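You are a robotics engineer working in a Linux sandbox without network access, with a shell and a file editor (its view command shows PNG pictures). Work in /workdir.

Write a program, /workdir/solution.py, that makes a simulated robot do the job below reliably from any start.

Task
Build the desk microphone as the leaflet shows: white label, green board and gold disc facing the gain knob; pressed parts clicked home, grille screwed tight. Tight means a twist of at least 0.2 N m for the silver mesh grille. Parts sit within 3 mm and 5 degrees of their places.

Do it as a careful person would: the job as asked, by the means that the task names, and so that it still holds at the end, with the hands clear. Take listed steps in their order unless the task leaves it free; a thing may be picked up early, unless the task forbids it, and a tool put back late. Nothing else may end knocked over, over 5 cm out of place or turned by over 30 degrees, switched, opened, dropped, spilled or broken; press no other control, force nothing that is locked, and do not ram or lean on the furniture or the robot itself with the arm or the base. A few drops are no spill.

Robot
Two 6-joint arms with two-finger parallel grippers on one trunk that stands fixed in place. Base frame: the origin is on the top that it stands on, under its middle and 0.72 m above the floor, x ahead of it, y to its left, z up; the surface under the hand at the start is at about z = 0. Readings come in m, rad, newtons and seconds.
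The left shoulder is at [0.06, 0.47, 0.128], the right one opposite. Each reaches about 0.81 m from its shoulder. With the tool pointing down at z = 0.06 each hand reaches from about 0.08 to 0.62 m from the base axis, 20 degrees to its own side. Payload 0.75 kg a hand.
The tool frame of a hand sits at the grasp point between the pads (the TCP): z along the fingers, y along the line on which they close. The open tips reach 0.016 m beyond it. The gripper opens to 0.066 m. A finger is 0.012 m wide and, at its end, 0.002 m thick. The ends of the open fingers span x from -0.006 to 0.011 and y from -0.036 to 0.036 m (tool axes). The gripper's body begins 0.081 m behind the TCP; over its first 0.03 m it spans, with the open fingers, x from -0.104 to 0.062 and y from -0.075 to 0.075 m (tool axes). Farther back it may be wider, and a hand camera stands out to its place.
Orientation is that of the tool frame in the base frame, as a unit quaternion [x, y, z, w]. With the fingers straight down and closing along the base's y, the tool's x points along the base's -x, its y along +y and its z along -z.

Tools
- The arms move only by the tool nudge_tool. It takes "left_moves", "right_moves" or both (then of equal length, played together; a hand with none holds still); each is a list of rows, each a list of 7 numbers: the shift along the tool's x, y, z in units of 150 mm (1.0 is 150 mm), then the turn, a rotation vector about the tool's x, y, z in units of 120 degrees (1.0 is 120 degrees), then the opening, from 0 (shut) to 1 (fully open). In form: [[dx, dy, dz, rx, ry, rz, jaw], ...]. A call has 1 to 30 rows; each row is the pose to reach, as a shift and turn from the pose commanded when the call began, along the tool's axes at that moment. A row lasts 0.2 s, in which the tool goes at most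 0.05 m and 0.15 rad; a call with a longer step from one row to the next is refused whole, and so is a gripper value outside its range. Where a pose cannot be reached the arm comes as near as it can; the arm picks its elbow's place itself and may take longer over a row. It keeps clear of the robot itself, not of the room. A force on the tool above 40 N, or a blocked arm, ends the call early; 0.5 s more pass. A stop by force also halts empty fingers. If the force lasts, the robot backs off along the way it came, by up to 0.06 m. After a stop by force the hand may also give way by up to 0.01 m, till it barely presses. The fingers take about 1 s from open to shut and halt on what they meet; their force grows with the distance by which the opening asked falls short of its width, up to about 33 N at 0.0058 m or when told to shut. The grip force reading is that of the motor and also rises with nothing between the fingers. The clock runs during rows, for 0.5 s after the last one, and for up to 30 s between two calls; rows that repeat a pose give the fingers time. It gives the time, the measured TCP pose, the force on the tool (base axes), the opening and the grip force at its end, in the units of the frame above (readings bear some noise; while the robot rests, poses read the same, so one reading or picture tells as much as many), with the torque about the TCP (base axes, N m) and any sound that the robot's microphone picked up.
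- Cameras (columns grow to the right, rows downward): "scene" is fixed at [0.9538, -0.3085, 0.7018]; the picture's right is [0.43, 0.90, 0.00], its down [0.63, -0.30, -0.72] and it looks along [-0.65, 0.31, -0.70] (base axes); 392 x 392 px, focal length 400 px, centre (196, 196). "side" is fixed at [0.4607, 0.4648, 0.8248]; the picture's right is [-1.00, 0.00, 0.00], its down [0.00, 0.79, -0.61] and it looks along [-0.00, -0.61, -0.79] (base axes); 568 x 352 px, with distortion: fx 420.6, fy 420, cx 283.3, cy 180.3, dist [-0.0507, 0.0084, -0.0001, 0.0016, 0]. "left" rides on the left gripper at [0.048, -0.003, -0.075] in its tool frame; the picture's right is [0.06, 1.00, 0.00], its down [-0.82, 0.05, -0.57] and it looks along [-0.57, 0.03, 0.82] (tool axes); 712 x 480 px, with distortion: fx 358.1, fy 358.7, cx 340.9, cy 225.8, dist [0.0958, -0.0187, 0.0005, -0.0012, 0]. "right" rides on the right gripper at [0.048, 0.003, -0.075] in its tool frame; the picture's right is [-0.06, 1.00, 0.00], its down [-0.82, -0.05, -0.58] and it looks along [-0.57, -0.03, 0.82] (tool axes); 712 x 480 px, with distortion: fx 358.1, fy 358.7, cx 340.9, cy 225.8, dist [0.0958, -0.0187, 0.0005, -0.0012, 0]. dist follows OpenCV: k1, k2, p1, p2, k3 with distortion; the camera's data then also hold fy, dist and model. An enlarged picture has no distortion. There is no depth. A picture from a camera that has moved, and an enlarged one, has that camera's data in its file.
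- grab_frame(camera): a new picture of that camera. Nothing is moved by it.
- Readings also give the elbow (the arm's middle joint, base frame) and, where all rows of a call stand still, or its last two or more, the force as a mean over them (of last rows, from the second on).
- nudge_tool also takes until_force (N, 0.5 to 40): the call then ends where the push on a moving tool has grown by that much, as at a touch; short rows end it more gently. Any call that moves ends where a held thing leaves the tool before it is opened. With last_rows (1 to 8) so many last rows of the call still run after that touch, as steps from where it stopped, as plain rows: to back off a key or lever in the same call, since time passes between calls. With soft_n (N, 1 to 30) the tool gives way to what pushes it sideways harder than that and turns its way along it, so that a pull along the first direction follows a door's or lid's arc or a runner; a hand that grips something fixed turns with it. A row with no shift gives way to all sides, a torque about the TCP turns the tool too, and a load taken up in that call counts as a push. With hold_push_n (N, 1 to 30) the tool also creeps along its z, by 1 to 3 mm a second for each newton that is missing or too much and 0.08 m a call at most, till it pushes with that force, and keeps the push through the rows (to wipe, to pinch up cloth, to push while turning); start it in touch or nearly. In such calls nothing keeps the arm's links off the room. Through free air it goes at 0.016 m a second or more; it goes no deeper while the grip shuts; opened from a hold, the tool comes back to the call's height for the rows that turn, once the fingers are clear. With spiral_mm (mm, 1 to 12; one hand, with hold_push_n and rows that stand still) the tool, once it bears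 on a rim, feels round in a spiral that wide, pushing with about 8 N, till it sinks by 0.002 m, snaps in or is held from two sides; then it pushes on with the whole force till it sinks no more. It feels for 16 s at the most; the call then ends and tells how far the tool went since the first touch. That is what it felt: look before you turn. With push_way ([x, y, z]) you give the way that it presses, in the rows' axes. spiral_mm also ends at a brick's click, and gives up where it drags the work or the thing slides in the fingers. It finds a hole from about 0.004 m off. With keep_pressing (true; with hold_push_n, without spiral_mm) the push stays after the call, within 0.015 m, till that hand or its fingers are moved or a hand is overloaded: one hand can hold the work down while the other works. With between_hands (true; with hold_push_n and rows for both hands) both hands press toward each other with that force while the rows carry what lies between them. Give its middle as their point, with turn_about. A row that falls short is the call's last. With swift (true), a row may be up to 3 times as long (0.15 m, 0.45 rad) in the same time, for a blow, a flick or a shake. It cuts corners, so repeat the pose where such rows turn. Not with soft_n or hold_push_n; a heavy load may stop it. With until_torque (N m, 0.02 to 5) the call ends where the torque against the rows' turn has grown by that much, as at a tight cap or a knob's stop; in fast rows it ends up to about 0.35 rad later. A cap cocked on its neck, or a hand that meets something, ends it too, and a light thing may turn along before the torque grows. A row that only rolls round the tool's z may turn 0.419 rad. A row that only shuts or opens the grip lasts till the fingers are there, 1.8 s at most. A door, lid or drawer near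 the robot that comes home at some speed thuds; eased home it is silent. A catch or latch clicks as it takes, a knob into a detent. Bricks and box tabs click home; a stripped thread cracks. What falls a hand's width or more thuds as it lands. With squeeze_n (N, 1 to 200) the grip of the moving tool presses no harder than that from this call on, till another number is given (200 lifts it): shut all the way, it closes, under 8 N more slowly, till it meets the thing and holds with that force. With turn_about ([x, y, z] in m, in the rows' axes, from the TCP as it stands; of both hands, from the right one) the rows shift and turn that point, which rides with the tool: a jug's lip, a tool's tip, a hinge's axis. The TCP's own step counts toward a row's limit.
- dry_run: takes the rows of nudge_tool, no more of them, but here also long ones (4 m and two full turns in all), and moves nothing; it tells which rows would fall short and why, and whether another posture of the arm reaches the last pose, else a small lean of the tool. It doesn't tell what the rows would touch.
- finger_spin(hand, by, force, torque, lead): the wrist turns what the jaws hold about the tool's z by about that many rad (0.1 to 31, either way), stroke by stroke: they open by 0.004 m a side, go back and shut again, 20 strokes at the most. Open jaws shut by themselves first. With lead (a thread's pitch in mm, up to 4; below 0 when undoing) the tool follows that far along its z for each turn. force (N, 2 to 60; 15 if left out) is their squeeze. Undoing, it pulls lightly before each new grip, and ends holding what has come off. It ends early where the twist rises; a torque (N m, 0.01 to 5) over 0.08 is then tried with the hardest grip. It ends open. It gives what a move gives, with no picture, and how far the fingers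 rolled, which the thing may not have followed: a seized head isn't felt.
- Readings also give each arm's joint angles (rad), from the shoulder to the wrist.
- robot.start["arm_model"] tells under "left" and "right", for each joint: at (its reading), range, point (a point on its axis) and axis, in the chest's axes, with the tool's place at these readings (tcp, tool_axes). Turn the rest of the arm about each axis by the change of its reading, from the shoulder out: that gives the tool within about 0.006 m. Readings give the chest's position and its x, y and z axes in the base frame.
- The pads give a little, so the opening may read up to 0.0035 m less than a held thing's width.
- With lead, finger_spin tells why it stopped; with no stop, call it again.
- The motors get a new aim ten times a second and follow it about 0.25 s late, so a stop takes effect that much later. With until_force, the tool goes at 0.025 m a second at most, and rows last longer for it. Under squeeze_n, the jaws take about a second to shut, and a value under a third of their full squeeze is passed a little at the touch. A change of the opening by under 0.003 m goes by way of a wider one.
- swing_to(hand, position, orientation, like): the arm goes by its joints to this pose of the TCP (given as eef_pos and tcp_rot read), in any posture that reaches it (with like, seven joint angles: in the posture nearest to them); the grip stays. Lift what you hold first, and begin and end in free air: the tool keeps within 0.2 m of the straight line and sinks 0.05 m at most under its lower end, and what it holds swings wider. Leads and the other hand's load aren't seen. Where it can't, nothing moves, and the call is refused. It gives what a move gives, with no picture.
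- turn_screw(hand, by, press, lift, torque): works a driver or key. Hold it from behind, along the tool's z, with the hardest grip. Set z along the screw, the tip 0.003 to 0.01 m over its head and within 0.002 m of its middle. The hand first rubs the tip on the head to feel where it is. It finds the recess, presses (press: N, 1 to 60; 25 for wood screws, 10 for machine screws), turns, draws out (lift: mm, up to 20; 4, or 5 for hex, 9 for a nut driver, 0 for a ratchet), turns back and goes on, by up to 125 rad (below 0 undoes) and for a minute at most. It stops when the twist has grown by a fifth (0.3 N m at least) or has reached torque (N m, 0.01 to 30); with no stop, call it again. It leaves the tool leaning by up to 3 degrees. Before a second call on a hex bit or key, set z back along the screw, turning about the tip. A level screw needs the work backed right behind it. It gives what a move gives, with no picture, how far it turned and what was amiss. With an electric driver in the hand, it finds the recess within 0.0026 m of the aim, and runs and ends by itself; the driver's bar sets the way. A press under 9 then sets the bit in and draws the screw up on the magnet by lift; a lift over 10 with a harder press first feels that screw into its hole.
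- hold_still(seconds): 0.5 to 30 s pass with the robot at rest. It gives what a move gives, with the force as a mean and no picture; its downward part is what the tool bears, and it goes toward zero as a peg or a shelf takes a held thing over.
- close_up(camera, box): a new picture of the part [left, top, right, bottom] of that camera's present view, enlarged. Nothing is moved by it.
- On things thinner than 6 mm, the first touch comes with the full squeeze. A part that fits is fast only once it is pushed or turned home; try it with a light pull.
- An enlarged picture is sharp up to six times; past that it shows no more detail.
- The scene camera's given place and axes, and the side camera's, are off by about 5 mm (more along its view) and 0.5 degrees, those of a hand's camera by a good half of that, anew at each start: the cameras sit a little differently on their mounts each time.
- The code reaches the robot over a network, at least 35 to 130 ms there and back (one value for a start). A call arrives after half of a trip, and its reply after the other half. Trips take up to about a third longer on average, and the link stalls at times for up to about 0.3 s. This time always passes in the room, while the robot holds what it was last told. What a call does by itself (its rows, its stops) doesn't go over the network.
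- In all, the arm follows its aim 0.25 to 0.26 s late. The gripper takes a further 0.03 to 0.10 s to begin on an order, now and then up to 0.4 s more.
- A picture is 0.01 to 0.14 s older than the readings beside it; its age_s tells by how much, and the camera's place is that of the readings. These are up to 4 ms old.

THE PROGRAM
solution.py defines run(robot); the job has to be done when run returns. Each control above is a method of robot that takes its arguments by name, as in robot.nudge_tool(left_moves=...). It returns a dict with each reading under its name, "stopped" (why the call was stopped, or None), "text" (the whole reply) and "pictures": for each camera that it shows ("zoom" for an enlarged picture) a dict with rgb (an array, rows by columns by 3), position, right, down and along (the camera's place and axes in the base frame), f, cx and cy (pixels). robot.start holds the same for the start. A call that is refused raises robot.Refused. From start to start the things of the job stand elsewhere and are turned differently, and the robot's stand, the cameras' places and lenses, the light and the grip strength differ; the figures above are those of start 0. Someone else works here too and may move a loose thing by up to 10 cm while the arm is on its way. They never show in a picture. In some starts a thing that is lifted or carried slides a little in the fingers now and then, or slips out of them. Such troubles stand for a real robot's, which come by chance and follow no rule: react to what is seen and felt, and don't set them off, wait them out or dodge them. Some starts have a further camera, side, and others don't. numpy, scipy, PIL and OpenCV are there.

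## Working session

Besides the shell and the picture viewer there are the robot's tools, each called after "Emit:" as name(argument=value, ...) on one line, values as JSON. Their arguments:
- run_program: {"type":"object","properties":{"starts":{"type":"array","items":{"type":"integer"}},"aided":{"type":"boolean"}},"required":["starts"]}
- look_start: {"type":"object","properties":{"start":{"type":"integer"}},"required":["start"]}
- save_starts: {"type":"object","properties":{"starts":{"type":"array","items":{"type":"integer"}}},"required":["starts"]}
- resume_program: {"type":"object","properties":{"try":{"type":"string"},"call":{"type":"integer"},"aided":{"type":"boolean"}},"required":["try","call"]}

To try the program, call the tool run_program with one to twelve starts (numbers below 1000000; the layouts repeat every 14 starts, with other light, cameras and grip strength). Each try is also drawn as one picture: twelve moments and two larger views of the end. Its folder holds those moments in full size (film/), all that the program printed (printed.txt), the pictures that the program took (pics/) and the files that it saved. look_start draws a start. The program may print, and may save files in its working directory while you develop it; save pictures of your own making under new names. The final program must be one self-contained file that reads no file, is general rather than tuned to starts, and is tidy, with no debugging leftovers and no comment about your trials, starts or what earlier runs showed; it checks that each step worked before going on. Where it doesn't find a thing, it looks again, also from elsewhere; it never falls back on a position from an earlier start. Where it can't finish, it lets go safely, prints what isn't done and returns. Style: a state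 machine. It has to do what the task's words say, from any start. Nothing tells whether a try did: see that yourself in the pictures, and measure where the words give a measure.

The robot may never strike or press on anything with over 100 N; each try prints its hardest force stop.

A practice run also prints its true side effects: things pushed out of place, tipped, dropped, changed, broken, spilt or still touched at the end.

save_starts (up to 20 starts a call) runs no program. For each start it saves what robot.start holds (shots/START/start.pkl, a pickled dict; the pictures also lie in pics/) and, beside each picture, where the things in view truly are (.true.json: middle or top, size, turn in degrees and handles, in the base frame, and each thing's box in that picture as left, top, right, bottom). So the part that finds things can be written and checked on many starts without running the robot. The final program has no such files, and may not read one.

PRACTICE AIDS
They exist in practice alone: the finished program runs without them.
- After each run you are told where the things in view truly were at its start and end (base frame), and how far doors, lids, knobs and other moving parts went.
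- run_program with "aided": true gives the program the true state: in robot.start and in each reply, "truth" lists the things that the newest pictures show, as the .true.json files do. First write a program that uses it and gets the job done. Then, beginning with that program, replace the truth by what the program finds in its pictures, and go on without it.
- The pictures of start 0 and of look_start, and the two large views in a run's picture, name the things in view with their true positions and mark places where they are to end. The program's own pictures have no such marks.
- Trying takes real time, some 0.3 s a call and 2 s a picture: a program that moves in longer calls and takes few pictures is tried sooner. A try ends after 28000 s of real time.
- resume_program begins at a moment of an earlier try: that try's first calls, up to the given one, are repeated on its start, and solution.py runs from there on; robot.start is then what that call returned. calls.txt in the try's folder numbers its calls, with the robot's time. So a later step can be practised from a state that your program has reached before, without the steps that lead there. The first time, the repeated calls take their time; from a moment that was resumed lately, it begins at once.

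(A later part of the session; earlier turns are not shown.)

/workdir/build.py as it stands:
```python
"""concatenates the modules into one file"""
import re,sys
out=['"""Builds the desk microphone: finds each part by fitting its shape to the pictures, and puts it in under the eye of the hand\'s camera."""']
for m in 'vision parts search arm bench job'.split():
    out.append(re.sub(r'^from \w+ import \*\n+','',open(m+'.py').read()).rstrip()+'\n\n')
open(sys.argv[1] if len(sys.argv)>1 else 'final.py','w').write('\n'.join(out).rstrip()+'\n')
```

```bash
cd /workdir && ls && wc -l vision.py parts.py search.py arm.py bench.py job.py && cat stub.py && cat devrun.py
```

```text
__pycache__
arm.py
bak
bench.py
build.py
cur.txt
data.py
dev.py
devrun.py
df2.py
dimfit.py
e1.py
e2.py
ed.py
final.py
fits1.pkl
job.py
keyed.pkl
keyed_res.pkl
mc.pkl
mont.py
o1.txt
o2.txt
o3.txt
o4.txt
parts.py
parts.txt
pics
runs
search.py
shapes_dev.py
shots
solution.py
start0
stats.py
stub.py
stub_drop.py
stub_knob.py
sv.py
t1.py
t10.py
t11.py
t12.py
t13.py
t14.py
t15.py
t16.py
t17.py
t18.py
t19.py
t2.py
t20.py
t21.py
t22.py
t23.py
t24.py
t25.py
t26.py
t27.py
t28.py
t29.py
t3.py
t30.py
t31.py
t32.py
t33.py
t34.py
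t35.py
t36.py
t37.py
t38.py
t39.py
t4.py
t40.py
t41.py
t42.py
t43.py
t44.py
t45.py
t46.py
t47.py
t48.py
t49.py
t5.py
t50.py
t51.py
t52.py
t6.py
t7.py
t8.py
t9.py
vision.py
xp.py
xp2.py
xp3.py
xp4.py
xp5.py
   415 vision.py
    47 parts.py
   162 search.py
   436 arm.py
   407 bench.py
   565 job.py
  2032 total
17:50 fixes: slide search (find_slid), put_back state, release opening; build.py -> final.py. running 6 aided next
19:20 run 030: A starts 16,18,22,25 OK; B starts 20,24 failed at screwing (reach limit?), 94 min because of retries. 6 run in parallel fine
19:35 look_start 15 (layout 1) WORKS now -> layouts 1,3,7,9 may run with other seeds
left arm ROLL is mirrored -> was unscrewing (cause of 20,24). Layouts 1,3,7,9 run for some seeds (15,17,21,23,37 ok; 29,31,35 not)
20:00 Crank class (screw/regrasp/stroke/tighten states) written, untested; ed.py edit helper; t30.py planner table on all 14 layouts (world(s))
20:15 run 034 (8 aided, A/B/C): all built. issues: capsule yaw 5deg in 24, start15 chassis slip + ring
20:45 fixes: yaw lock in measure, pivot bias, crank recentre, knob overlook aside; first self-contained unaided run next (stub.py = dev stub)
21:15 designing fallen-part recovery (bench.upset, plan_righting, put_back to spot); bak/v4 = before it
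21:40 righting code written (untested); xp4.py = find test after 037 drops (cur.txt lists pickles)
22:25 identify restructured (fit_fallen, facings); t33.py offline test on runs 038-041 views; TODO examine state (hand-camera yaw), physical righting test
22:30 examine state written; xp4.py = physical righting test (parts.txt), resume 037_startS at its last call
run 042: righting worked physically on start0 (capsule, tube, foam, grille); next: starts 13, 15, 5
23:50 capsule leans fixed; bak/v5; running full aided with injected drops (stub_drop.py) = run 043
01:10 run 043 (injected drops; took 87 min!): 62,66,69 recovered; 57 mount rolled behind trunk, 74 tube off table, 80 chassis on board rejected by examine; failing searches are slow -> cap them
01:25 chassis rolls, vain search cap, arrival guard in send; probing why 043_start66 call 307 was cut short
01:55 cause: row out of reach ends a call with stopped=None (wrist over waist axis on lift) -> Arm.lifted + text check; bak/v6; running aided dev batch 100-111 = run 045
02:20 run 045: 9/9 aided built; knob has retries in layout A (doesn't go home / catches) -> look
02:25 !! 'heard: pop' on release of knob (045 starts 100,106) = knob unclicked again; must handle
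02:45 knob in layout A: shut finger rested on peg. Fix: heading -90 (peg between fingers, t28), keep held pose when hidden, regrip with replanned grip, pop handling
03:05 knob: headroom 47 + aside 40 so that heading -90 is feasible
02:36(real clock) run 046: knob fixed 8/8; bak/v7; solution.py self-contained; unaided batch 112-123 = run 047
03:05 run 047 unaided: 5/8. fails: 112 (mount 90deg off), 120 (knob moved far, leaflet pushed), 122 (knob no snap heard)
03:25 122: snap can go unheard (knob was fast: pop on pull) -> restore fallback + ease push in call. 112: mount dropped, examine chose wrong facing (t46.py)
import sys; sys.path.insert(0,'/workdir')
import devrun
def run(robot): devrun.run(robot)
"""dev wrapper: logs states, fits and truth; pickles the job at each state for resuming"""
import job as J, bench as B, arm as A, pickle, sys, time, traceback, os, re
from job import *
from dev import NAMES, truthd
from shapes_dev import draw
np.set_printoptions(linewidth=200,suppress=True,precision=3)
U=np.array([MM,MM,MM,DEG,DEG,DEG])
def fmt(s): return ' '.join('%.1f'%v for v in s/U)
G=dict(n=0,truth={},k=0,t=0,job=None)
LOG=None
def log(*a): print(*a,file=LOG,flush=True)
class Spy:
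    def __init__(s,robot): s.robot=robot; s.start=robot.start; s.Refused=robot.Refused; s.note(robot.start)
    def note(s,r):
        for n,t in truthd(r.get('truth') or []).items():
            o=G['truth'].get(n); G['truth'][n]=t
            if o and 'tilt' in t and 'shirt' not in n and not G.get('trace') and (np.linalg.norm(np.subtract(o['centre'],t['centre']))>.004 or abs(o['tilt']-t['tilt'])>3):
                j=G['job']
                if not(j and j.held and j.todo and NAMES[j.name]==n): log('      TRUTH',G['n'],n,o['centre'],'->',t['centre'],'yaw',o['yaw'],t['yaw'],'tilt',t['tilt'])
    def __getattr__(s,name):
        def f(**k):
            j=G['job']; key=j and j.arm and j.arm.side+'_moves'
            if name=='nudge_tool' and G.get('state')=='carry' and j.name in G.get('drop',()) and key in k and len(k[key])>=7 and j.held:
                G['drop']=[n for n in G['drop'] if n!=j.name]; rows=k[key]; i=int(np.random.default_rng(G['n']).integers(1,len(rows)-4)); w=min((j.arm.width+.012)/.066,1)
                rows=rows[:i]+[r[:6]+[w] for r in rows[i:i+3]]; r=s.robot.nudge_tool(**{key:rows}); log('      DROP',j.name,'row',i,'of',len(k[key]),np.round(r[j.arm.side+'_eef_pos'],3)); G['n']+=1
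                r=dict(s.robot.nudge_tool(**{key:[[0]*7]*5})); r['stopped']='the held thing left the tool'
            else: r=getattr(s.robot,name)(**k)
            G['n']+=1; s.note(r); G['t']=r.get('time_s',G['t'])
            if 'left_eef_pos' in r:
                w=' | '.join(l for l in r['text'].split('\n') if 'out of reach' in l or not re.match(r'(left|right|chest|time)[_ ]',l))
                if w.strip() or r['stopped']: log('      SAID',G['n'],w[:300])
            if G.get('verbose') and 'left_eef_pos' in r: log(G['n'],[len(v) for v in k.values() if isinstance(v,list)],r['stopped'],r['text'])
            if G.get('trace') and 'left_eef_pos' in r and G['job'].arm:
                a=G['job'].arm; sd=a.side; t=G['truth']; g=t.get(NAMES['grille'],{}); st=t.get(NAMES['stand'],{})
                log('   #%d rows %d'%(G['n'],len(k.get(sd+'_moves',()))),(np.array(r[sd+'_eef_pos'])*1e3).round(1),'q',np.degrees(np.array(r[sd+'_joint angles'])[a.used]).round(1),'F',r[sd+'_ft_force'],'M',r[sd+'_moment'],'w%.1f'%(r[sd+'_grip_width']*1e3),'g',g.get('centre'),g.get('yaw'),g.get('tilt'),'s',st.get('yaw'),st.get('tilt'))
            if G['n']>=G.get('until',1e9): raise KeyError('enough')
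            return r
        return f
real_locate=J.locate
def spy_locate(pic,body,T,cov,*a):
    f=real_locate(pic,body,T,cov,*a); who=sys._getframe(1).f_code.co_name; G['k']+=1
    log('    %d %s s%.2f n%d d %s'%(G['n'],who,f.support,f.count,fmt(step_between(T,f.T))))
    if G.get('dump',1):
        cv2.imwrite('o/%04d_%d_%s.jpg'%(G['n'],G['k'],who),draw(pic,[(body,f.T,(0,255,0))])[::-1,::-1,::-1],[1,88])
        pickle.dump(dict(png=cv2.imencode('.jpg',pic.rgb,[1,97])[1],camera=pic.camera,f=pic.f,centre=pic.centre,screen=pic.screen,body=body,T=T,cov=cov,fit=f.T),open('o/%04d_%d_%s.pkl'%(G['n'],G['k'],who),'wb'))
    return f
J.locate=B.locate=A.locate=spy_locate
real_measure=Job.measure
def measure(s):
    g=real_measure(s); M=inverse(s.seat.T)@s.arm.tool@s.held.T; rel=step_between(np.eye(4),M)
    if not s.part.keyed: rel[3:]=np.cross(UP,M[:3,2])
    t=G['truth'].get(NAMES[s.name]); st=G['truth'].get(NAMES['stand']); tr=''
    if t and st: tr='true z %.0f xy %s tilt %s'%((t['foot_top_z'][0]-.007-s.part.seat[2,3])/MM,(carry(inverse(upright(st['centre'],st['yaw']*DEG)),t['centre'])-s.part.seat[:3,3])[:2].__truediv__(MM).round(0),t['tilt'])
    log('  REL',fmt(rel),'c%d'%s.catches,'F',s.arm.force.round(0),'w',s.arm.width,tr); return g
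Job.measure=measure
real_refit=Job.refit_held
def refit(s,*a):
    b=s.slid(); p=real_refit(s,*a)
    if abs(s.slid()-b)>2*MM: log('  SLID %s %.1f -> %.1f lean %.1f'%(s.name,b/MM,s.slid()/MM,lean_of(s.grip@s.held.T)/DEG))
    return p
Job.refit_held=refit
def wrap_state(name):
    f=getattr(Job,name)
    def g(s):
        if sys._getframe(1).f_code.co_name=='run':
            st=G['truth'].get(NAMES['stand'],{}); log('%d t%.0f STATE %s %s %s'%(G['n'],G['t'],name,s.todo[:1],s.arm and s.arm.side),*([st.get('centre'),st.get('yaw')] if name=='choose' else [])); r=s.rig.robot; s.rig.robot=None
            if name in('examine','rearrange','choose','carry','align','screw','grasp','recover','inspect','press'): pickle.dump((s,name,{k:v for k,v in G.items() if k!='job'}),open('st/%04d.pkl'%G['n'],'wb'))
            s.rig.robot=r
        G['state']=name; G['trace']=name in('regrasp','stroke','tighten')
        try: return f(s)
        except Exception as e: log('  SETBACK',e); raise
    g.__name__=name; setattr(Job,name,g)
for n in 'search choose approach grasp carry align enter press release inspect regrip screw regrasp stroke tighten advance examine set_right put_back recover give_up finish'.split(): wrap_state(n)
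def run(robot,resume=None,**opt):
    global LOG
    LOG=open('log.txt','w'); os.makedirs('o',exist_ok=True); os.makedirs('st',exist_ok=True); t0=time.time()
    if resume:
        job,state,g=pickle.load(open('/workdir/runs/'+resume,'rb')); G.update(g); job.rig.robot=Spy(robot); job.bench.__dict__.setdefault('tried',[])
    else:
        job,state=Job(Spy(robot)),'search'
        job.rig.lenses={c:dict(p,rgb=np.zeros(p['rgb'].shape[:2],np.bool_)) for c,p in job.rig.lenses.items()}
    G['job']=job; G.update(opt)
    try: job.run(getattr(job,state))
    except Exception: log(traceback.format_exc()); print(traceback.format_exc()[-600:])
    print('calls',G['n'],'sim %.0f real %.0f'%(G['t'],time.time()-t0))
```

```bash
cd /workdir && mkdir -p bak/v8 && cp vision.py parts.py search.py arm.py bench.py job.py build.py bak/v8/ && cat job.py
```

```text
from bench import *


# ---------------------------------------------------------------- the job

SETBACKS_PER_PART = 8
VAIN_SEARCHES = 4
HOVER = 7 * MM
TRIALS = [0, 0, 1.3 * MM, -1.3 * MM, 1.3 * MM, -1.3 * MM]  # offsets, away from the camera, for a part that catches on a rim
TIGHT_READING = 0.42  # N m; the wrist's own friction is part of the reading


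def sound(fit, support=0.3, count=30):
    return fit.support > support and fit.count > count


class Job:
    """A state machine. Each state is a method that returns the next one, or raises a Setback."""

    def __init__(self, robot):
        self.rig = Rig(robot)
        self.bench = Bench(self.rig)
        self.todo, self.setbacks, self.vain_searches = list(STEPS), 0, 0
        self.arm = self.grip = self.origin = self.spot = self.crank = None
        self.seen = self.held = self.seat = None  # fits: the loose part, the part in the tool's frame, its seat
        self.gates, self.catches, self.bias, self.left_at, self.turned = [], 0, np.zeros(3), 0.0, 0.0

    def run(self, state):
        while state:
            try:
                state = state()
            except (Setback, self.rig.robot.Refused) as trouble:
                print(f"Setback: {trouble}")
                self.setbacks += 1
                remedy = getattr(trouble, "remedy", None) or self.recover
                endings = [remedy] * SETBACKS_PER_PART + [self.give_up, self.give_up, self.finish, self.finish, self.report]
                state = endings[self.setbacks - 1]

    @property
    def name(self):
        return self.todo[0]

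    @property
    def part(self):
        return KIT[self.name]

    @property
    def step(self):
        return STEPS[self.name]

    @property
    def foot(self):
        return self.held.T[:3, 3]

    # ------------------------------------------------------------ seeing

    def look(self, points, cov):
        """A picture from the working hand that takes in the points, with room for their doubt."""
        picture = self.rig.look(self.arm.side, points, 5 * MM + 2.5 * np.sqrt(np.diag(cov)[:3].max()))
        if self.held:
            picture.screen += shifted(self.part.body, self.arm.tool @ self.held.T)
        return picture

    def discover(self, name, frame=np.eye(4), without=None):
        """Sights a thing at its place, and corrects that place and the arm's error. Gives the fit of a frame on the thing."""
        body, T = shifted(self.bench.body(name, without), inverse(frame)), self.bench.places[name] @ frame
        for unsure in (4 * MM, 20 * MM):
            sigmas = [unsure, unsure, *((3 * MM, 4 * DEG, 4 * DEG, 8 * DEG) if name == self.bench.upset else (0.2 * MM, 0, 0, unsure / 0.1))]
            cov = self.arm.sight_doubt(T[:3, 3]) + np.diag(np.square(sigmas))
            picture = self.look(corners(shifted(body, T)), cov)
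            picture.screen += shifted(KIT[without].body, T) if without else []
            fit = locate(picture, body, T, cov)
            if sound(fit, count=80):
                fit.T = self.arm.learn(fit.T, T, sigmas[:5] + [sigmas[5] if KIT[name].keyed or toppled(T) else 9])
                self.bench.settle(name, fit.T @ inverse(frame))
                return fit
        del self.bench.places[name]
        self.arm.error_cov = self.arm.error_cov + FIRST_ERROR / 4
        raise Setback(f"the {KIT[name].title} isn't where it was")

    def follow_up(self, body, fit):
        """Sights a body anew after a short move."""
        cov = fit.cov + doubt(1.2 * MM, 0.6 * DEG)
        new = locate(self.look(corners(shifted(body, fit.T)), cov), body, fit.T, cov)
        if not sound(new, 0.28):
            raise Setback(f"the camera has lost the {self.part.title}")
        return new

    def not_found(self, how):
        self.vain_searches += 1
        return Setback(f"the {self.part.title} {how}", self.give_up if self.vain_searches > VAIN_SEARCHES else None)

    def holding(self):
        return self.held is not None and self.arm.width > 4 * MM

    def load(self):
        return corners(shifted(self.part.body, self.held.T)) if self.held else ()

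    def refit_held(self, points=(), beside=()):
        """Finds how the part sits in the fingers, unless what is beside it hides it. Gives the picture, which also shows the points."""
        arm, body = self.arm, self.part.body
        if not self.holding():
            raise Setback(f"the {self.part.title} isn't in the fingers")
        picture = self.rig.look(arm.side, np.array([*carry(arm.tool, self.load()), *points]), 8 * MM)
        T, fingers_only = arm.tool @ self.held.T, picture.screen
        edges = len(Outline(picture, body, T).points)
        picture.screen = fingers_only + list(beside)
        if len(Outline(picture, body, T).points) >= 0.52 * edges:
            fit = self.fit_held(picture, T)
            self.held = Fit(inverse(arm.tool) @ fit.T, fit.cov, fit.support)
        picture.screen = fingers_only + shifted(body, arm.tool @ self.held.T)
        return picture

    def fit_held(self, picture, T):
        body, lever = self.part.body, T[:3, 3] - carry(self.arm.tool, PAD)
        fit = locate(picture, body, T, doubt(0.7 * MM, 1.2 * DEG, lever))
        if fit.support < 0.8 * self.held.support:
            fit = max(fit, locate(picture, body, T, doubt(3 * MM, 6 * DEG, lever)), key=lambda option: option.support + 0.04 * (option is fit))
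        return fit if sound(fit) else self.find_slid(T)

    def find_slid(self, T):
        """Looks for the held part anywhere from T down to where the fingers would lose it."""
        arm, body = self.arm, self.part.body
        drops = np.arange(0, self.part.height + 8 * MM - self.step.height * MM - self.slid(), 6 * MM)
        guesses = [T @ pose((0, 0, -drop)) for drop in (0, *drops)]
        picture = self.rig.look(arm.side, corners(shifted(body, T) + shifted(body, guesses[-1])), 0.015)
        fits = [locate(picture, body, guess, doubt(2.5 * MM, 8 * DEG, guess[:3, 3] - carry(arm.tool, PAD))) for guess in guesses[1:] or guesses]
        fit = max(fits, key=lambda option: option.support)
        if sound(fit, 0.28):
            return fit
        self.held = Fit(inverse(arm.tool) @ guesses[-1], self.held.cov, 1.0)
        raise Setback(f"the camera doesn't see how the {self.part.title} sits in the fingers", self.recover if self.entered() else self.put_back)

    def measure(self):
        """Sights the held part and its seat in one picture. That is too narrow to tell the turn of a keyed seat, which is kept."""
        body, free = shifted(self.bench.body("stand"), inverse(self.part.seat)), np.diag([1, 1, 1, 1, 1, 0.05 if self.part.keyed else 1])
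        cov = free @ (self.seat.cov + doubt(0.6 * MM, 0.3 * DEG)) @ free
        around = carry(self.seat.T, [(x, y, z) for x in (-0.035, 0.035) for y in (-0.035, 0.035) for z in (-0.025, 0.01)])
        fit = locate(self.refit_held(around, shifted(body, self.seat.T)), body, self.seat.T, cov)
        if fit.count > 50 and fit.support < 0.15:
            raise Setback(f"the camera has lost the seat of the {self.part.title}")
        self.seat = fit if sound(fit) else Fit(self.seat.T, cov)

    def from_seat(self):
        """The held part's pose in the frame of its seat."""
        return inverse(self.seat.T) @ self.arm.tool @ self.held.T

    def gap(self):
        return self.from_seat()[2, 3]

    def past(self, gate):
        """Whether the held part's foot is below the rim at that height, even on its high side."""
        return self.gap() + 0.02 * max(lean_of(self.from_seat()) - 2 * DEG, 0) < gate - 2.8 * MM

    def slid(self):
        """How far the held part has slid down in the fingers."""
        return (carry(inverse(self.held.T), PAD) - carry(self.grip, PAD))[2]

    def askew(self):
        return lean_of(self.grip @ self.held.T) > 15 * DEG

    def entered(self):
        """Whether the held part is past the first rim on its way to its seat."""
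        return self.seat is not None and len(self.gates) < len(self.step.gates)

    # ------------------------------------------------------------ moving

    def goal(self, gap):
        """The tool's pose that holds the part in line with its seat, that far above it."""
        return spun(pose(self.bias) @ self.seat.T @ pose((0, 0, gap)), 0 if self.part.keyed else yaw_of(self.from_seat())) @ inverse(self.held.T)

    def descend(self, goal, point, rounds=3):
        for _ in range(rounds):
            if (carry(self.arm.tool, point) - carry(goal, point))[2] > 0.7 * MM:
                self.arm.lower(point, carry(goal, point)[2])

    def close_in(self, body, grip, point, way_in):
        """Brings the open fingers round a sighted body, by way of a place that is offset in the tool's frame."""
        rest = self.origin if self.spot is not None else np.eye(4)

        def goal():
            at, R = carry(grip, point), turn(UP * yaw_of(self.seen.T @ inverse(rest))) @ rest[:3, :3]
            return pose(carry(self.seen.T, at) - R @ at, R) @ grip

        for offset in (way_in, np.zeros(3)):
            self.arm.move(self.arm.above(goal() @ pose(offset), point, HOVER))
            self.seen = self.follow_up(body, self.seen)
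        self.arm.trim(goal(), point, 0.9 * MM)
        self.descend(goal(), point)
        self.seen = self.follow_up(body, self.seen)

    def take_hold(self):
        self.close_in(self.part.body, self.grip, PAD, (0, 0, -0.035))
        self.arm.set_jaw(0)
        if abs(self.arm.width - span(self.name, self.grip) + 1 * MM) > 4 * MM:
            raise Setback(f"the fingers have missed the {self.part.title}")
        self.held = Fit(inverse(self.arm.tool) @ self.seen.T, self.seen.cov, 1.0)

    def check_grip(self):
        if (self.askew() or self.slid() > 10 * MM) and not self.entered():
            raise Setback(f"the {self.part.title} has slid in the fingers", self.put_back)

    def hover(self, gap):
        return self.arm.above(self.goal(gap), self.foot, HOVER)

    def slide_to(self, gap):
        """Moves the part along its seat's axis until it hovers over that height."""
        while not gap + 3 * MM < self.gap() < gap + HOVER + 5 * MM:
            before = self.gap()
            self.arm.move(self.hover(max(gap, before - HOVER - 0.016)), pace=6 * MM)
            self.measure()
            if before < gap + HOVER:
                break
            if self.gap() > max(before - 5 * MM, gap + HOVER + 5 * MM) or self.askew():
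                raise Setback(f"the {self.part.title} doesn't slide down")

    def push_until(self, done, forces):
        for force in forces:
            if done() or self.askew():
                break
            self.arm.push(self.arm.joints_for(self.goal(self.gap()), self.arm.q), force, self.foot)
            self.measure()
        return done()

    def let_go(self, width):
        self.arm.ramp(self.arm.q, 3)
        self.arm.set_jaw(width)
        self.held = None
        self.back_off()

    def back_off(self, distance=0.035):
        T = backed(self.arm.tool, distance)
        if self.arm.posture(T)[1] < FULL_REACH - 0.025:
            self.arm.move(T, pace=8 * MM)
        else:
            self.arm.lower(np.zeros(3), T[2, 3])

    def set_down(self, goal):
        """Lowers the held part from above the goal until it is there or stands, and lets go."""
        for _ in range(20):
            height = carry(self.arm.tool, PAD)[2]
            self.arm.lower(PAD, max(height - 6 * MM, carry(goal, PAD)[2] - 1 * MM))
            if height - carry(self.arm.tool, PAD)[2] < 1.5 * MM:
                break
        self.let_go(opening(self.name, self.grip))

    def park_arms(self):
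        for arm in self.rig.arms.values():
            self.bench.park(arm, self.load() if arm is self.arm else ())

    def employ(self, arm):
        """Makes this the working arm; at its first use it finds its bearings from the stand."""
        for other in self.rig.arms.values():
            if other is not arm:
                self.bench.park(other)
        self.arm = arm
        if not arm.oriented:
            stand = self.bench.places["stand"][:3, 3]
            top = corners(self.bench.body("stand"))[:, 2].max()
            view = pose(stand) @ grip_pose(max(top, 0.09), 25 * DEG, heading_of(stand - arm.shoulder))
            arm.jaw = 1.0
            self.bench.travel(arm, viewpoint(view))
            if not arm.calibrate():
                raise Setback(f"the {arm.side} camera doesn't make out its fingers")
            self.discover("stand")
            self.bench.take_stock(arm.side)
            arm.oriented = True

    def closer_looks(self):
        """The cameras that take in the part: those of the hands from several sides, then the fixed ones."""
        for arm, T in self.bench.plan_views(self.name):
            self.employ(arm)
            self.bench.travel(arm, T)
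            yield arm.side
        self.park_arms()
        yield from (camera for camera in self.bench.outlooks() if self.bench.take_stock(camera))

    # ------------------------------------------------------------ states

    def search(self):
        """Looks, with the arms out of the way, for all the things whose places aren't known."""
        self.park_arms()
        loose = [name for name in self.todo[bool(self.held):] if name not in self.bench.seats]
        free_arms = [arm for arm in self.rig.arms.values() if not (self.held and arm is self.arm)]
        self.bench.find([name for name in ["stand", *loose] if name not in self.bench.places], free_arms)
        if "stand" not in self.bench.places:
            raise Setback("the desk stand is nowhere to be seen")
        if self.name in loose and self.name not in self.bench.places:
            self.bench.upset, self.bench.barren = self.name, []
            raise self.not_found("is nowhere to be seen")
        return self.examine if self.name in loose and self.name == self.bench.upset else self.choose

    def examine(self):
        """Looks closely at how a fallen part lies, and from further sides until it is clear where its front is."""
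        middle, scores, misses = middle_of(self.name, self.bench.places[self.name]), np.zeros(24), 0
        for camera in self.closer_looks():
            view = self.bench.view(camera, [middle], self.part.height / 2 + 0.04)
            merit, T = self.bench.fit_fallen(view, self.name, middle)
            if merit < 0.15:
                misses += 1
            elif self.part.keyed and not toppled(T):
                poses, more = facings(*view, self.part.body, spun(T, -yaw_of(T)))
                scores += more
                self.bench.settle(self.name, poses[scores.argmax()])
            elif not scores.any():
                self.bench.settle(self.name, T)
                return self.choose
            if (misses == 2 and not scores.any()) or scores.max() > np.roll(scores, -scores.argmax())[3:-2].max() + 0.25:
                break
        if scores.any():
            return self.choose
        self.bench.barren.append(middle)
        del self.bench.places[self.name]
        raise self.not_found("isn't where it seemed to be")

    def choose(self):
        if not self.todo:
            return self.finish
        if "stand" not in self.bench.places:
            return self.search
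        if self.held:
            return self.carry if self.spot is None else self.set_right
        if self.name in self.bench.seats:
            return self.inspect
        if self.name not in self.bench.places:
            return self.search
        strain, arm, self.grip, self.spot = self.bench.plan_pick(self.name, self.arm)
        if np.isinf(strain):
            raise Setback(f"no arm has room to take the {self.part.title}", self.examine)
        self.employ(arm)
        if self.spot is not None:
            raise Setback(f"the {self.part.title} has to be set down in a better way first", self.approach)
        return self.approach

    def approach(self):
        self.origin, self.seat = self.bench.places[self.name], None
        self.arm.jaw = opening(self.name, self.grip) / OPEN_WIDTH
        self.bench.travel(self.arm, backed(self.origin @ self.grip, VIEW_BACK))
        self.seen = self.discover(self.name)
        if np.linalg.norm(self.seen.T[:3, 3] - self.origin[:3, 3]) > 0.015:
            raise Setback(f"the {self.part.title} has shifted", self.choose)
        return self.grasp

    def grasp(self):
        self.bench.tried.append(self.bench.places[self.name] @ self.grip)
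        self.take_hold()
        self.origin = self.bench.places.pop(self.name)
        self.bench.upset, self.bench.barren, self.bench.tried = self.name, [], []
        self.arm.move(raised(self.arm.tool, 0.03), pace=0.01)
        self.refit_held()
        return self.choose

    def set_right(self):
        """Sets the held part down on its free spot."""
        self.bench.travel(self.arm, raised(self.spot @ self.grip, 0.04), self.load())
        self.refit_held()
        self.arm.move(self.arm.above(self.spot @ inverse(self.held.T), PAD, 2 * HOVER))
        self.set_down(self.spot @ inverse(self.held.T))
        self.bench.settle(self.name, self.spot)
        return self.examine

    def carry(self):
        self.seat = None
        self.check_grip()
        overlook = self.bench.plan_overlook(self.arm, self.name, self.held.T)
        if overlook is None:
            raise Setback(f"this grip doesn't take the {self.part.title} to its seat", self.put_back)
        self.bench.travel(self.arm, overlook, self.load())
        self.refit_held()
        self.check_grip()
        self.gates, self.catches, self.bias, self.rig.clicked = [gate * MM for gate in self.step.gates], 0, np.zeros(3), False
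        self.seat = self.discover("stand", self.part.seat)
        self.arm.move(self.goal(self.step.way_in), self.hover(self.gates[0]))
        self.measure()
        return self.align

    def align(self):
        gate = self.gates[0]
        self.check_grip()
        self.slide_to(gate)
        for _ in range(3):
            if self.arm.aimed(self.goal(gate), self.foot, 0.9 * MM):
                break
            self.arm.trim(self.goal(gate), self.foot, 0.7 * MM)
            self.measure()
        return self.enter

    def enter(self):
        """Lowers the part past the next rim. If it catches, it is helped in only when it is well in line."""
        gate, before = self.gates[0], self.held.T
        self.descend(self.goal(max(gate - 5 * MM, self.step.thread * MM)), self.foot, 1)
        self.measure()
        miss = self.seat.T[:3, :2] @ self.from_seat()[:2, 3]
        in_line = np.linalg.norm(miss) < (2.5 if self.step.clicks else 1.9) * MM and lean_of(self.from_seat()) < 2.5 * DEG
        if self.push_until(lambda: self.past(gate) or self.rig.clicked, (7, 11) if in_line else ()):
            self.gates, self.bias = [] if self.rig.clicked else self.gates[1:], np.zeros(3)
            return self.align if self.gates else self.press
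        if self.catches + 1 == len(TRIALS) or self.askew():
            raise Setback(f"the {self.part.title} keeps catching on a rim")
        self.catches += 1
        ahead, pivot = level(heading_of(-self.arm.tool[:3, 0])), step_between(before, self.held.T)[4]
        if abs(pivot) > 2 * DEG:  # the side that caught has tipped up
            self.bias = self.bias - np.sign(pivot) * 0.9 * MM * ahead
        else:
            self.bias = TRIALS[self.catches] * ahead if in_line else self.bias - 0.4 * miss
        return self.align

    def press(self):
        rest = self.step.thread * MM
        if self.gap() > rest + HOVER + 5 * MM:
            self.slide_to(rest)
        if self.gap() > rest + 3 * MM:
            self.descend(self.goal(rest), self.foot, 1)
            self.measure()
        if self.step.clicks:
            home = self.push_until(lambda: self.rig.clicked, (11, 16, 21, 26, 30)) or (self.gap() < 2.2 * MM and not self.askew())
            self.rig.clicked = home  # a snap can go unheard
        else:
            self.push_until(lambda: False, (7,))
            home = self.push_until(lambda: self.gap() < rest + 2 * MM, (11, 15, 19))
        if not home:
            raise Setback(f"the {self.part.title} doesn't go home")
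        return self.release

    def release(self):
        self.left_at = max(self.gap(), 0)
        self.grip = spun(np.eye(4), yaw_of(self.from_seat())) @ self.grip
        self.bench.seats[self.name] = self.part.seat @ pose((0, 0, self.step.thread * MM))
        self.let_go(opening(self.name, self.grip))
        if self.step.clicks and not self.rig.clicked:
            self.grip = self.bench.plan_regrip(self.arm, self.name)
        return self.inspect

    def sight_on_stand(self, heights):
        """Sights the part near one of these heights over its seat. Gives its pose from the seat, or None."""
        body, others = self.part.body, shifted(self.bench.body("stand", without=self.name), inverse(self.part.seat))
        self.seat = self.discover("stand", self.part.seat, self.name)
        guesses = [pose((0, 0, height)) for height in heights]
        picture = self.rig.look(self.arm.side, corners([piece for T in guesses for piece in shifted(body, self.seat.T @ T)]), 0.03)
        fingers_only = picture.screen
        picture.screen = fingers_only + shifted(body, self.seat.T @ guesses[0])
        base = locate(picture, others, self.seat.T, doubt(1 * MM, 0.3 * DEG)).T
        picture.screen = fingers_only + shifted(others, base)
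        fits = [locate(picture, body, base @ guesses[0], doubt([0.5 * MM, 0.5 * MM, 2.5 * MM], 1.5 * DEG))]
        fits += [locate(picture, body, base @ T, doubt([1.5 * MM, 1.5 * MM, 3 * MM], 7 * DEG)) for T in guesses]
        self.seen = max(fits, key=lambda fit: fit.support + 0.06 * (fit is fits[0]))
        return inverse(base) @ self.seen.T if sound(self.seen, 0.35) else None

    def inspect(self):
        """Checks that the part is down on its seat, or on its thread, and in line."""
        rest = (self.bench.seats[self.name] - self.part.seat)[2, 3]
        self.bench.travel(self.arm, viewpoint(self.bench.places["stand"] @ self.part.seat @ pose((0, 0, self.left_at)) @ self.grip))
        off = self.sight_on_stand([rest] + [height for height in (self.left_at, *self.gates) if height > rest + 2.5 * MM])
        if off is not None:
            aside, height, lean = np.hypot(*off[:2, 3]), off[2, 3], lean_of(off)
            print(f"The {self.part.title} is {aside / MM:.1f} mm beside and {height / MM:.1f} mm above its place, and leans {lean / DEG:.1f} degrees.")
        if self.rig.clicked if self.step.clicks else off is not None and max(aside, abs(height - rest)) < 2.6 * MM and lean < 4.5 * DEG:
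            if self.step.thread and not rest and height > 1 * MM:
                self.bench.seats[self.name] = self.part.seat @ pose((0, 0, height))
                raise Setback(f"the {self.part.title} is tight but not all the way down", self.screw)
            return self.screw if rest else self.advance
        if off is not None:
            raise Setback(f"the {self.part.title} isn't home", self.regrip)
        del self.bench.seats[self.name]
        raise Setback(f"the {self.part.title} isn't on the stand", self.search)

    def regrip(self):
        """Takes hold again of a part that is on the stand but not home."""
        self.take_hold()
        del self.bench.seats[self.name]
        self.measure()
        cocked = lean_of(self.from_seat()) > 4 * DEG
        self.gates, self.catches = [gate * MM for gate in self.step.gates if cocked or not self.past(gate * MM)], 0
        return self.align if self.gates else self.press

    def screw(self):
        """Brings the open fingers round the part, so that they can swing about its axis."""
        frame = self.bench.seats[self.name]
        axis = self.bench.places["stand"] @ frame
        arm, grip, half = self.bench.plan_strokes(axis)
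        self.employ(arm)
        arm.jaw, self.grip, self.left_at = 1.0, grip_pose(0.02, 25 * DEG, heading_of(-grip[:3, 0])), 0.0
        self.bench.travel(arm, viewpoint(axis @ self.grip))
        self.seen = self.discover("stand", frame)
        self.close_in(shifted(self.bench.body("stand"), inverse(frame)), grip, np.zeros(3), (0.04, 0, 0))
        self.crank, self.turned = Crank(arm, upright(self.seen.T[:3, 3], yaw_of(self.seen.T)), grip, half), 0.0
        return self.regrasp

    def regrasp(self):
        if self.turned > 5.5 * 360 * DEG:
            raise Setback(f"the {self.part.title} doesn't get tight")
        self.crank.unwind(self.crank.half)
        self.arm.set_jaw(0)
        if abs(self.arm.width - 2 * self.part.radius + 1 * MM) > 4 * MM:
            raise Setback(f"the fingers have missed the {self.part.title}")
        return self.stroke

    def stroke(self):
        """Turns the part clockwise, until the twist grows or the hand has to go back."""
        start = self.crank.angle
        end = max(start - 120 * DEG, -self.crank.half)
        if start - end < 10 * DEG:
            return self.regrasp
        self.turned += start - end
        return self.stroke if self.crank.turn(start, end, until_torque=0.2) else self.tighten

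    def tighten(self):
        """Turns on degree by degree, until the twist shows whether the part is tight."""
        angle, twists = self.crank.angle, []
        while len(twists) < (15 if max(twists, default=0) > 0.15 else 5) and max(twists, default=0) < TIGHT_READING:
            self.crank.turn(angle, angle - 1 * DEG, 0.4 * DEG)
            angle -= 1 * DEG
            twists.append(self.crank.twist)
        print(f"The twist reads {max(twists):.2f} N m.")
        if max(twists) < TIGHT_READING and np.median(twists[-5:]) < 0.33:
            return self.regrasp
        self.bench.seats[self.name] = self.part.seat
        self.crank.unwind(0)
        self.arm.move(self.arm.tool @ pose((0.04, 0, 0)))
        return self.inspect

    def advance(self):
        print(f"The {self.part.title} is in place.")
        self.todo, self.setbacks, self.vain_searches, self.seat = self.todo[1:], 0, 0, None
        return self.choose

    def put_back(self):
        """Sets the held part down where it was taken from, to grip it anew."""
        self.seat, goal = None, self.origin @ self.grip
        self.arm.move(raised(self.arm.tool, LEEWAY), pace=6 * MM)
        self.bench.travel(self.arm, raised(goal, self.slid() + 0.04), self.load())
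        self.arm.move(self.arm.above(raised(goal, self.slid()), PAD, 2 * HOVER))
        self.bench.settle(self.name, self.origin)
        self.set_down(goal)
        return self.choose if self.setbacks <= SETBACKS_PER_PART else self.finish

    def recover(self):
        """Gets the hand clear, with the part if it still holds it and that isn't on the stand yet."""
        over_seat = self.held and self.seat and np.hypot(*self.from_seat()[:2, 3]) < 8 * MM
        if over_seat and (self.entered() or not self.holding()):
            return self.release
        if self.holding():
            self.arm.move(raised(self.arm.tool, LEEWAY), pace=6 * MM)
        elif self.arm and self.arm.jaw == 0:
            self.let_go(OPEN_WIDTH)
        elif self.arm and self.arm.tool[2, 3] < 0.24:
            self.back_off()
        return self.choose

    def give_up(self):
        return self.put_back if self.holding() and not self.entered() else self.finish

    def finish(self):
        if self.arm and self.arm.jaw == 0:
            self.let_go(OPEN_WIDTH)
        self.park_arms()
        return self.report

    def report(self):
        print("Not done: " + ", ".join(KIT[name].title for name in self.todo) if self.todo else "The microphone is built.")


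def run(robot):
    job = Job(robot)
    job.run(job.search)
```

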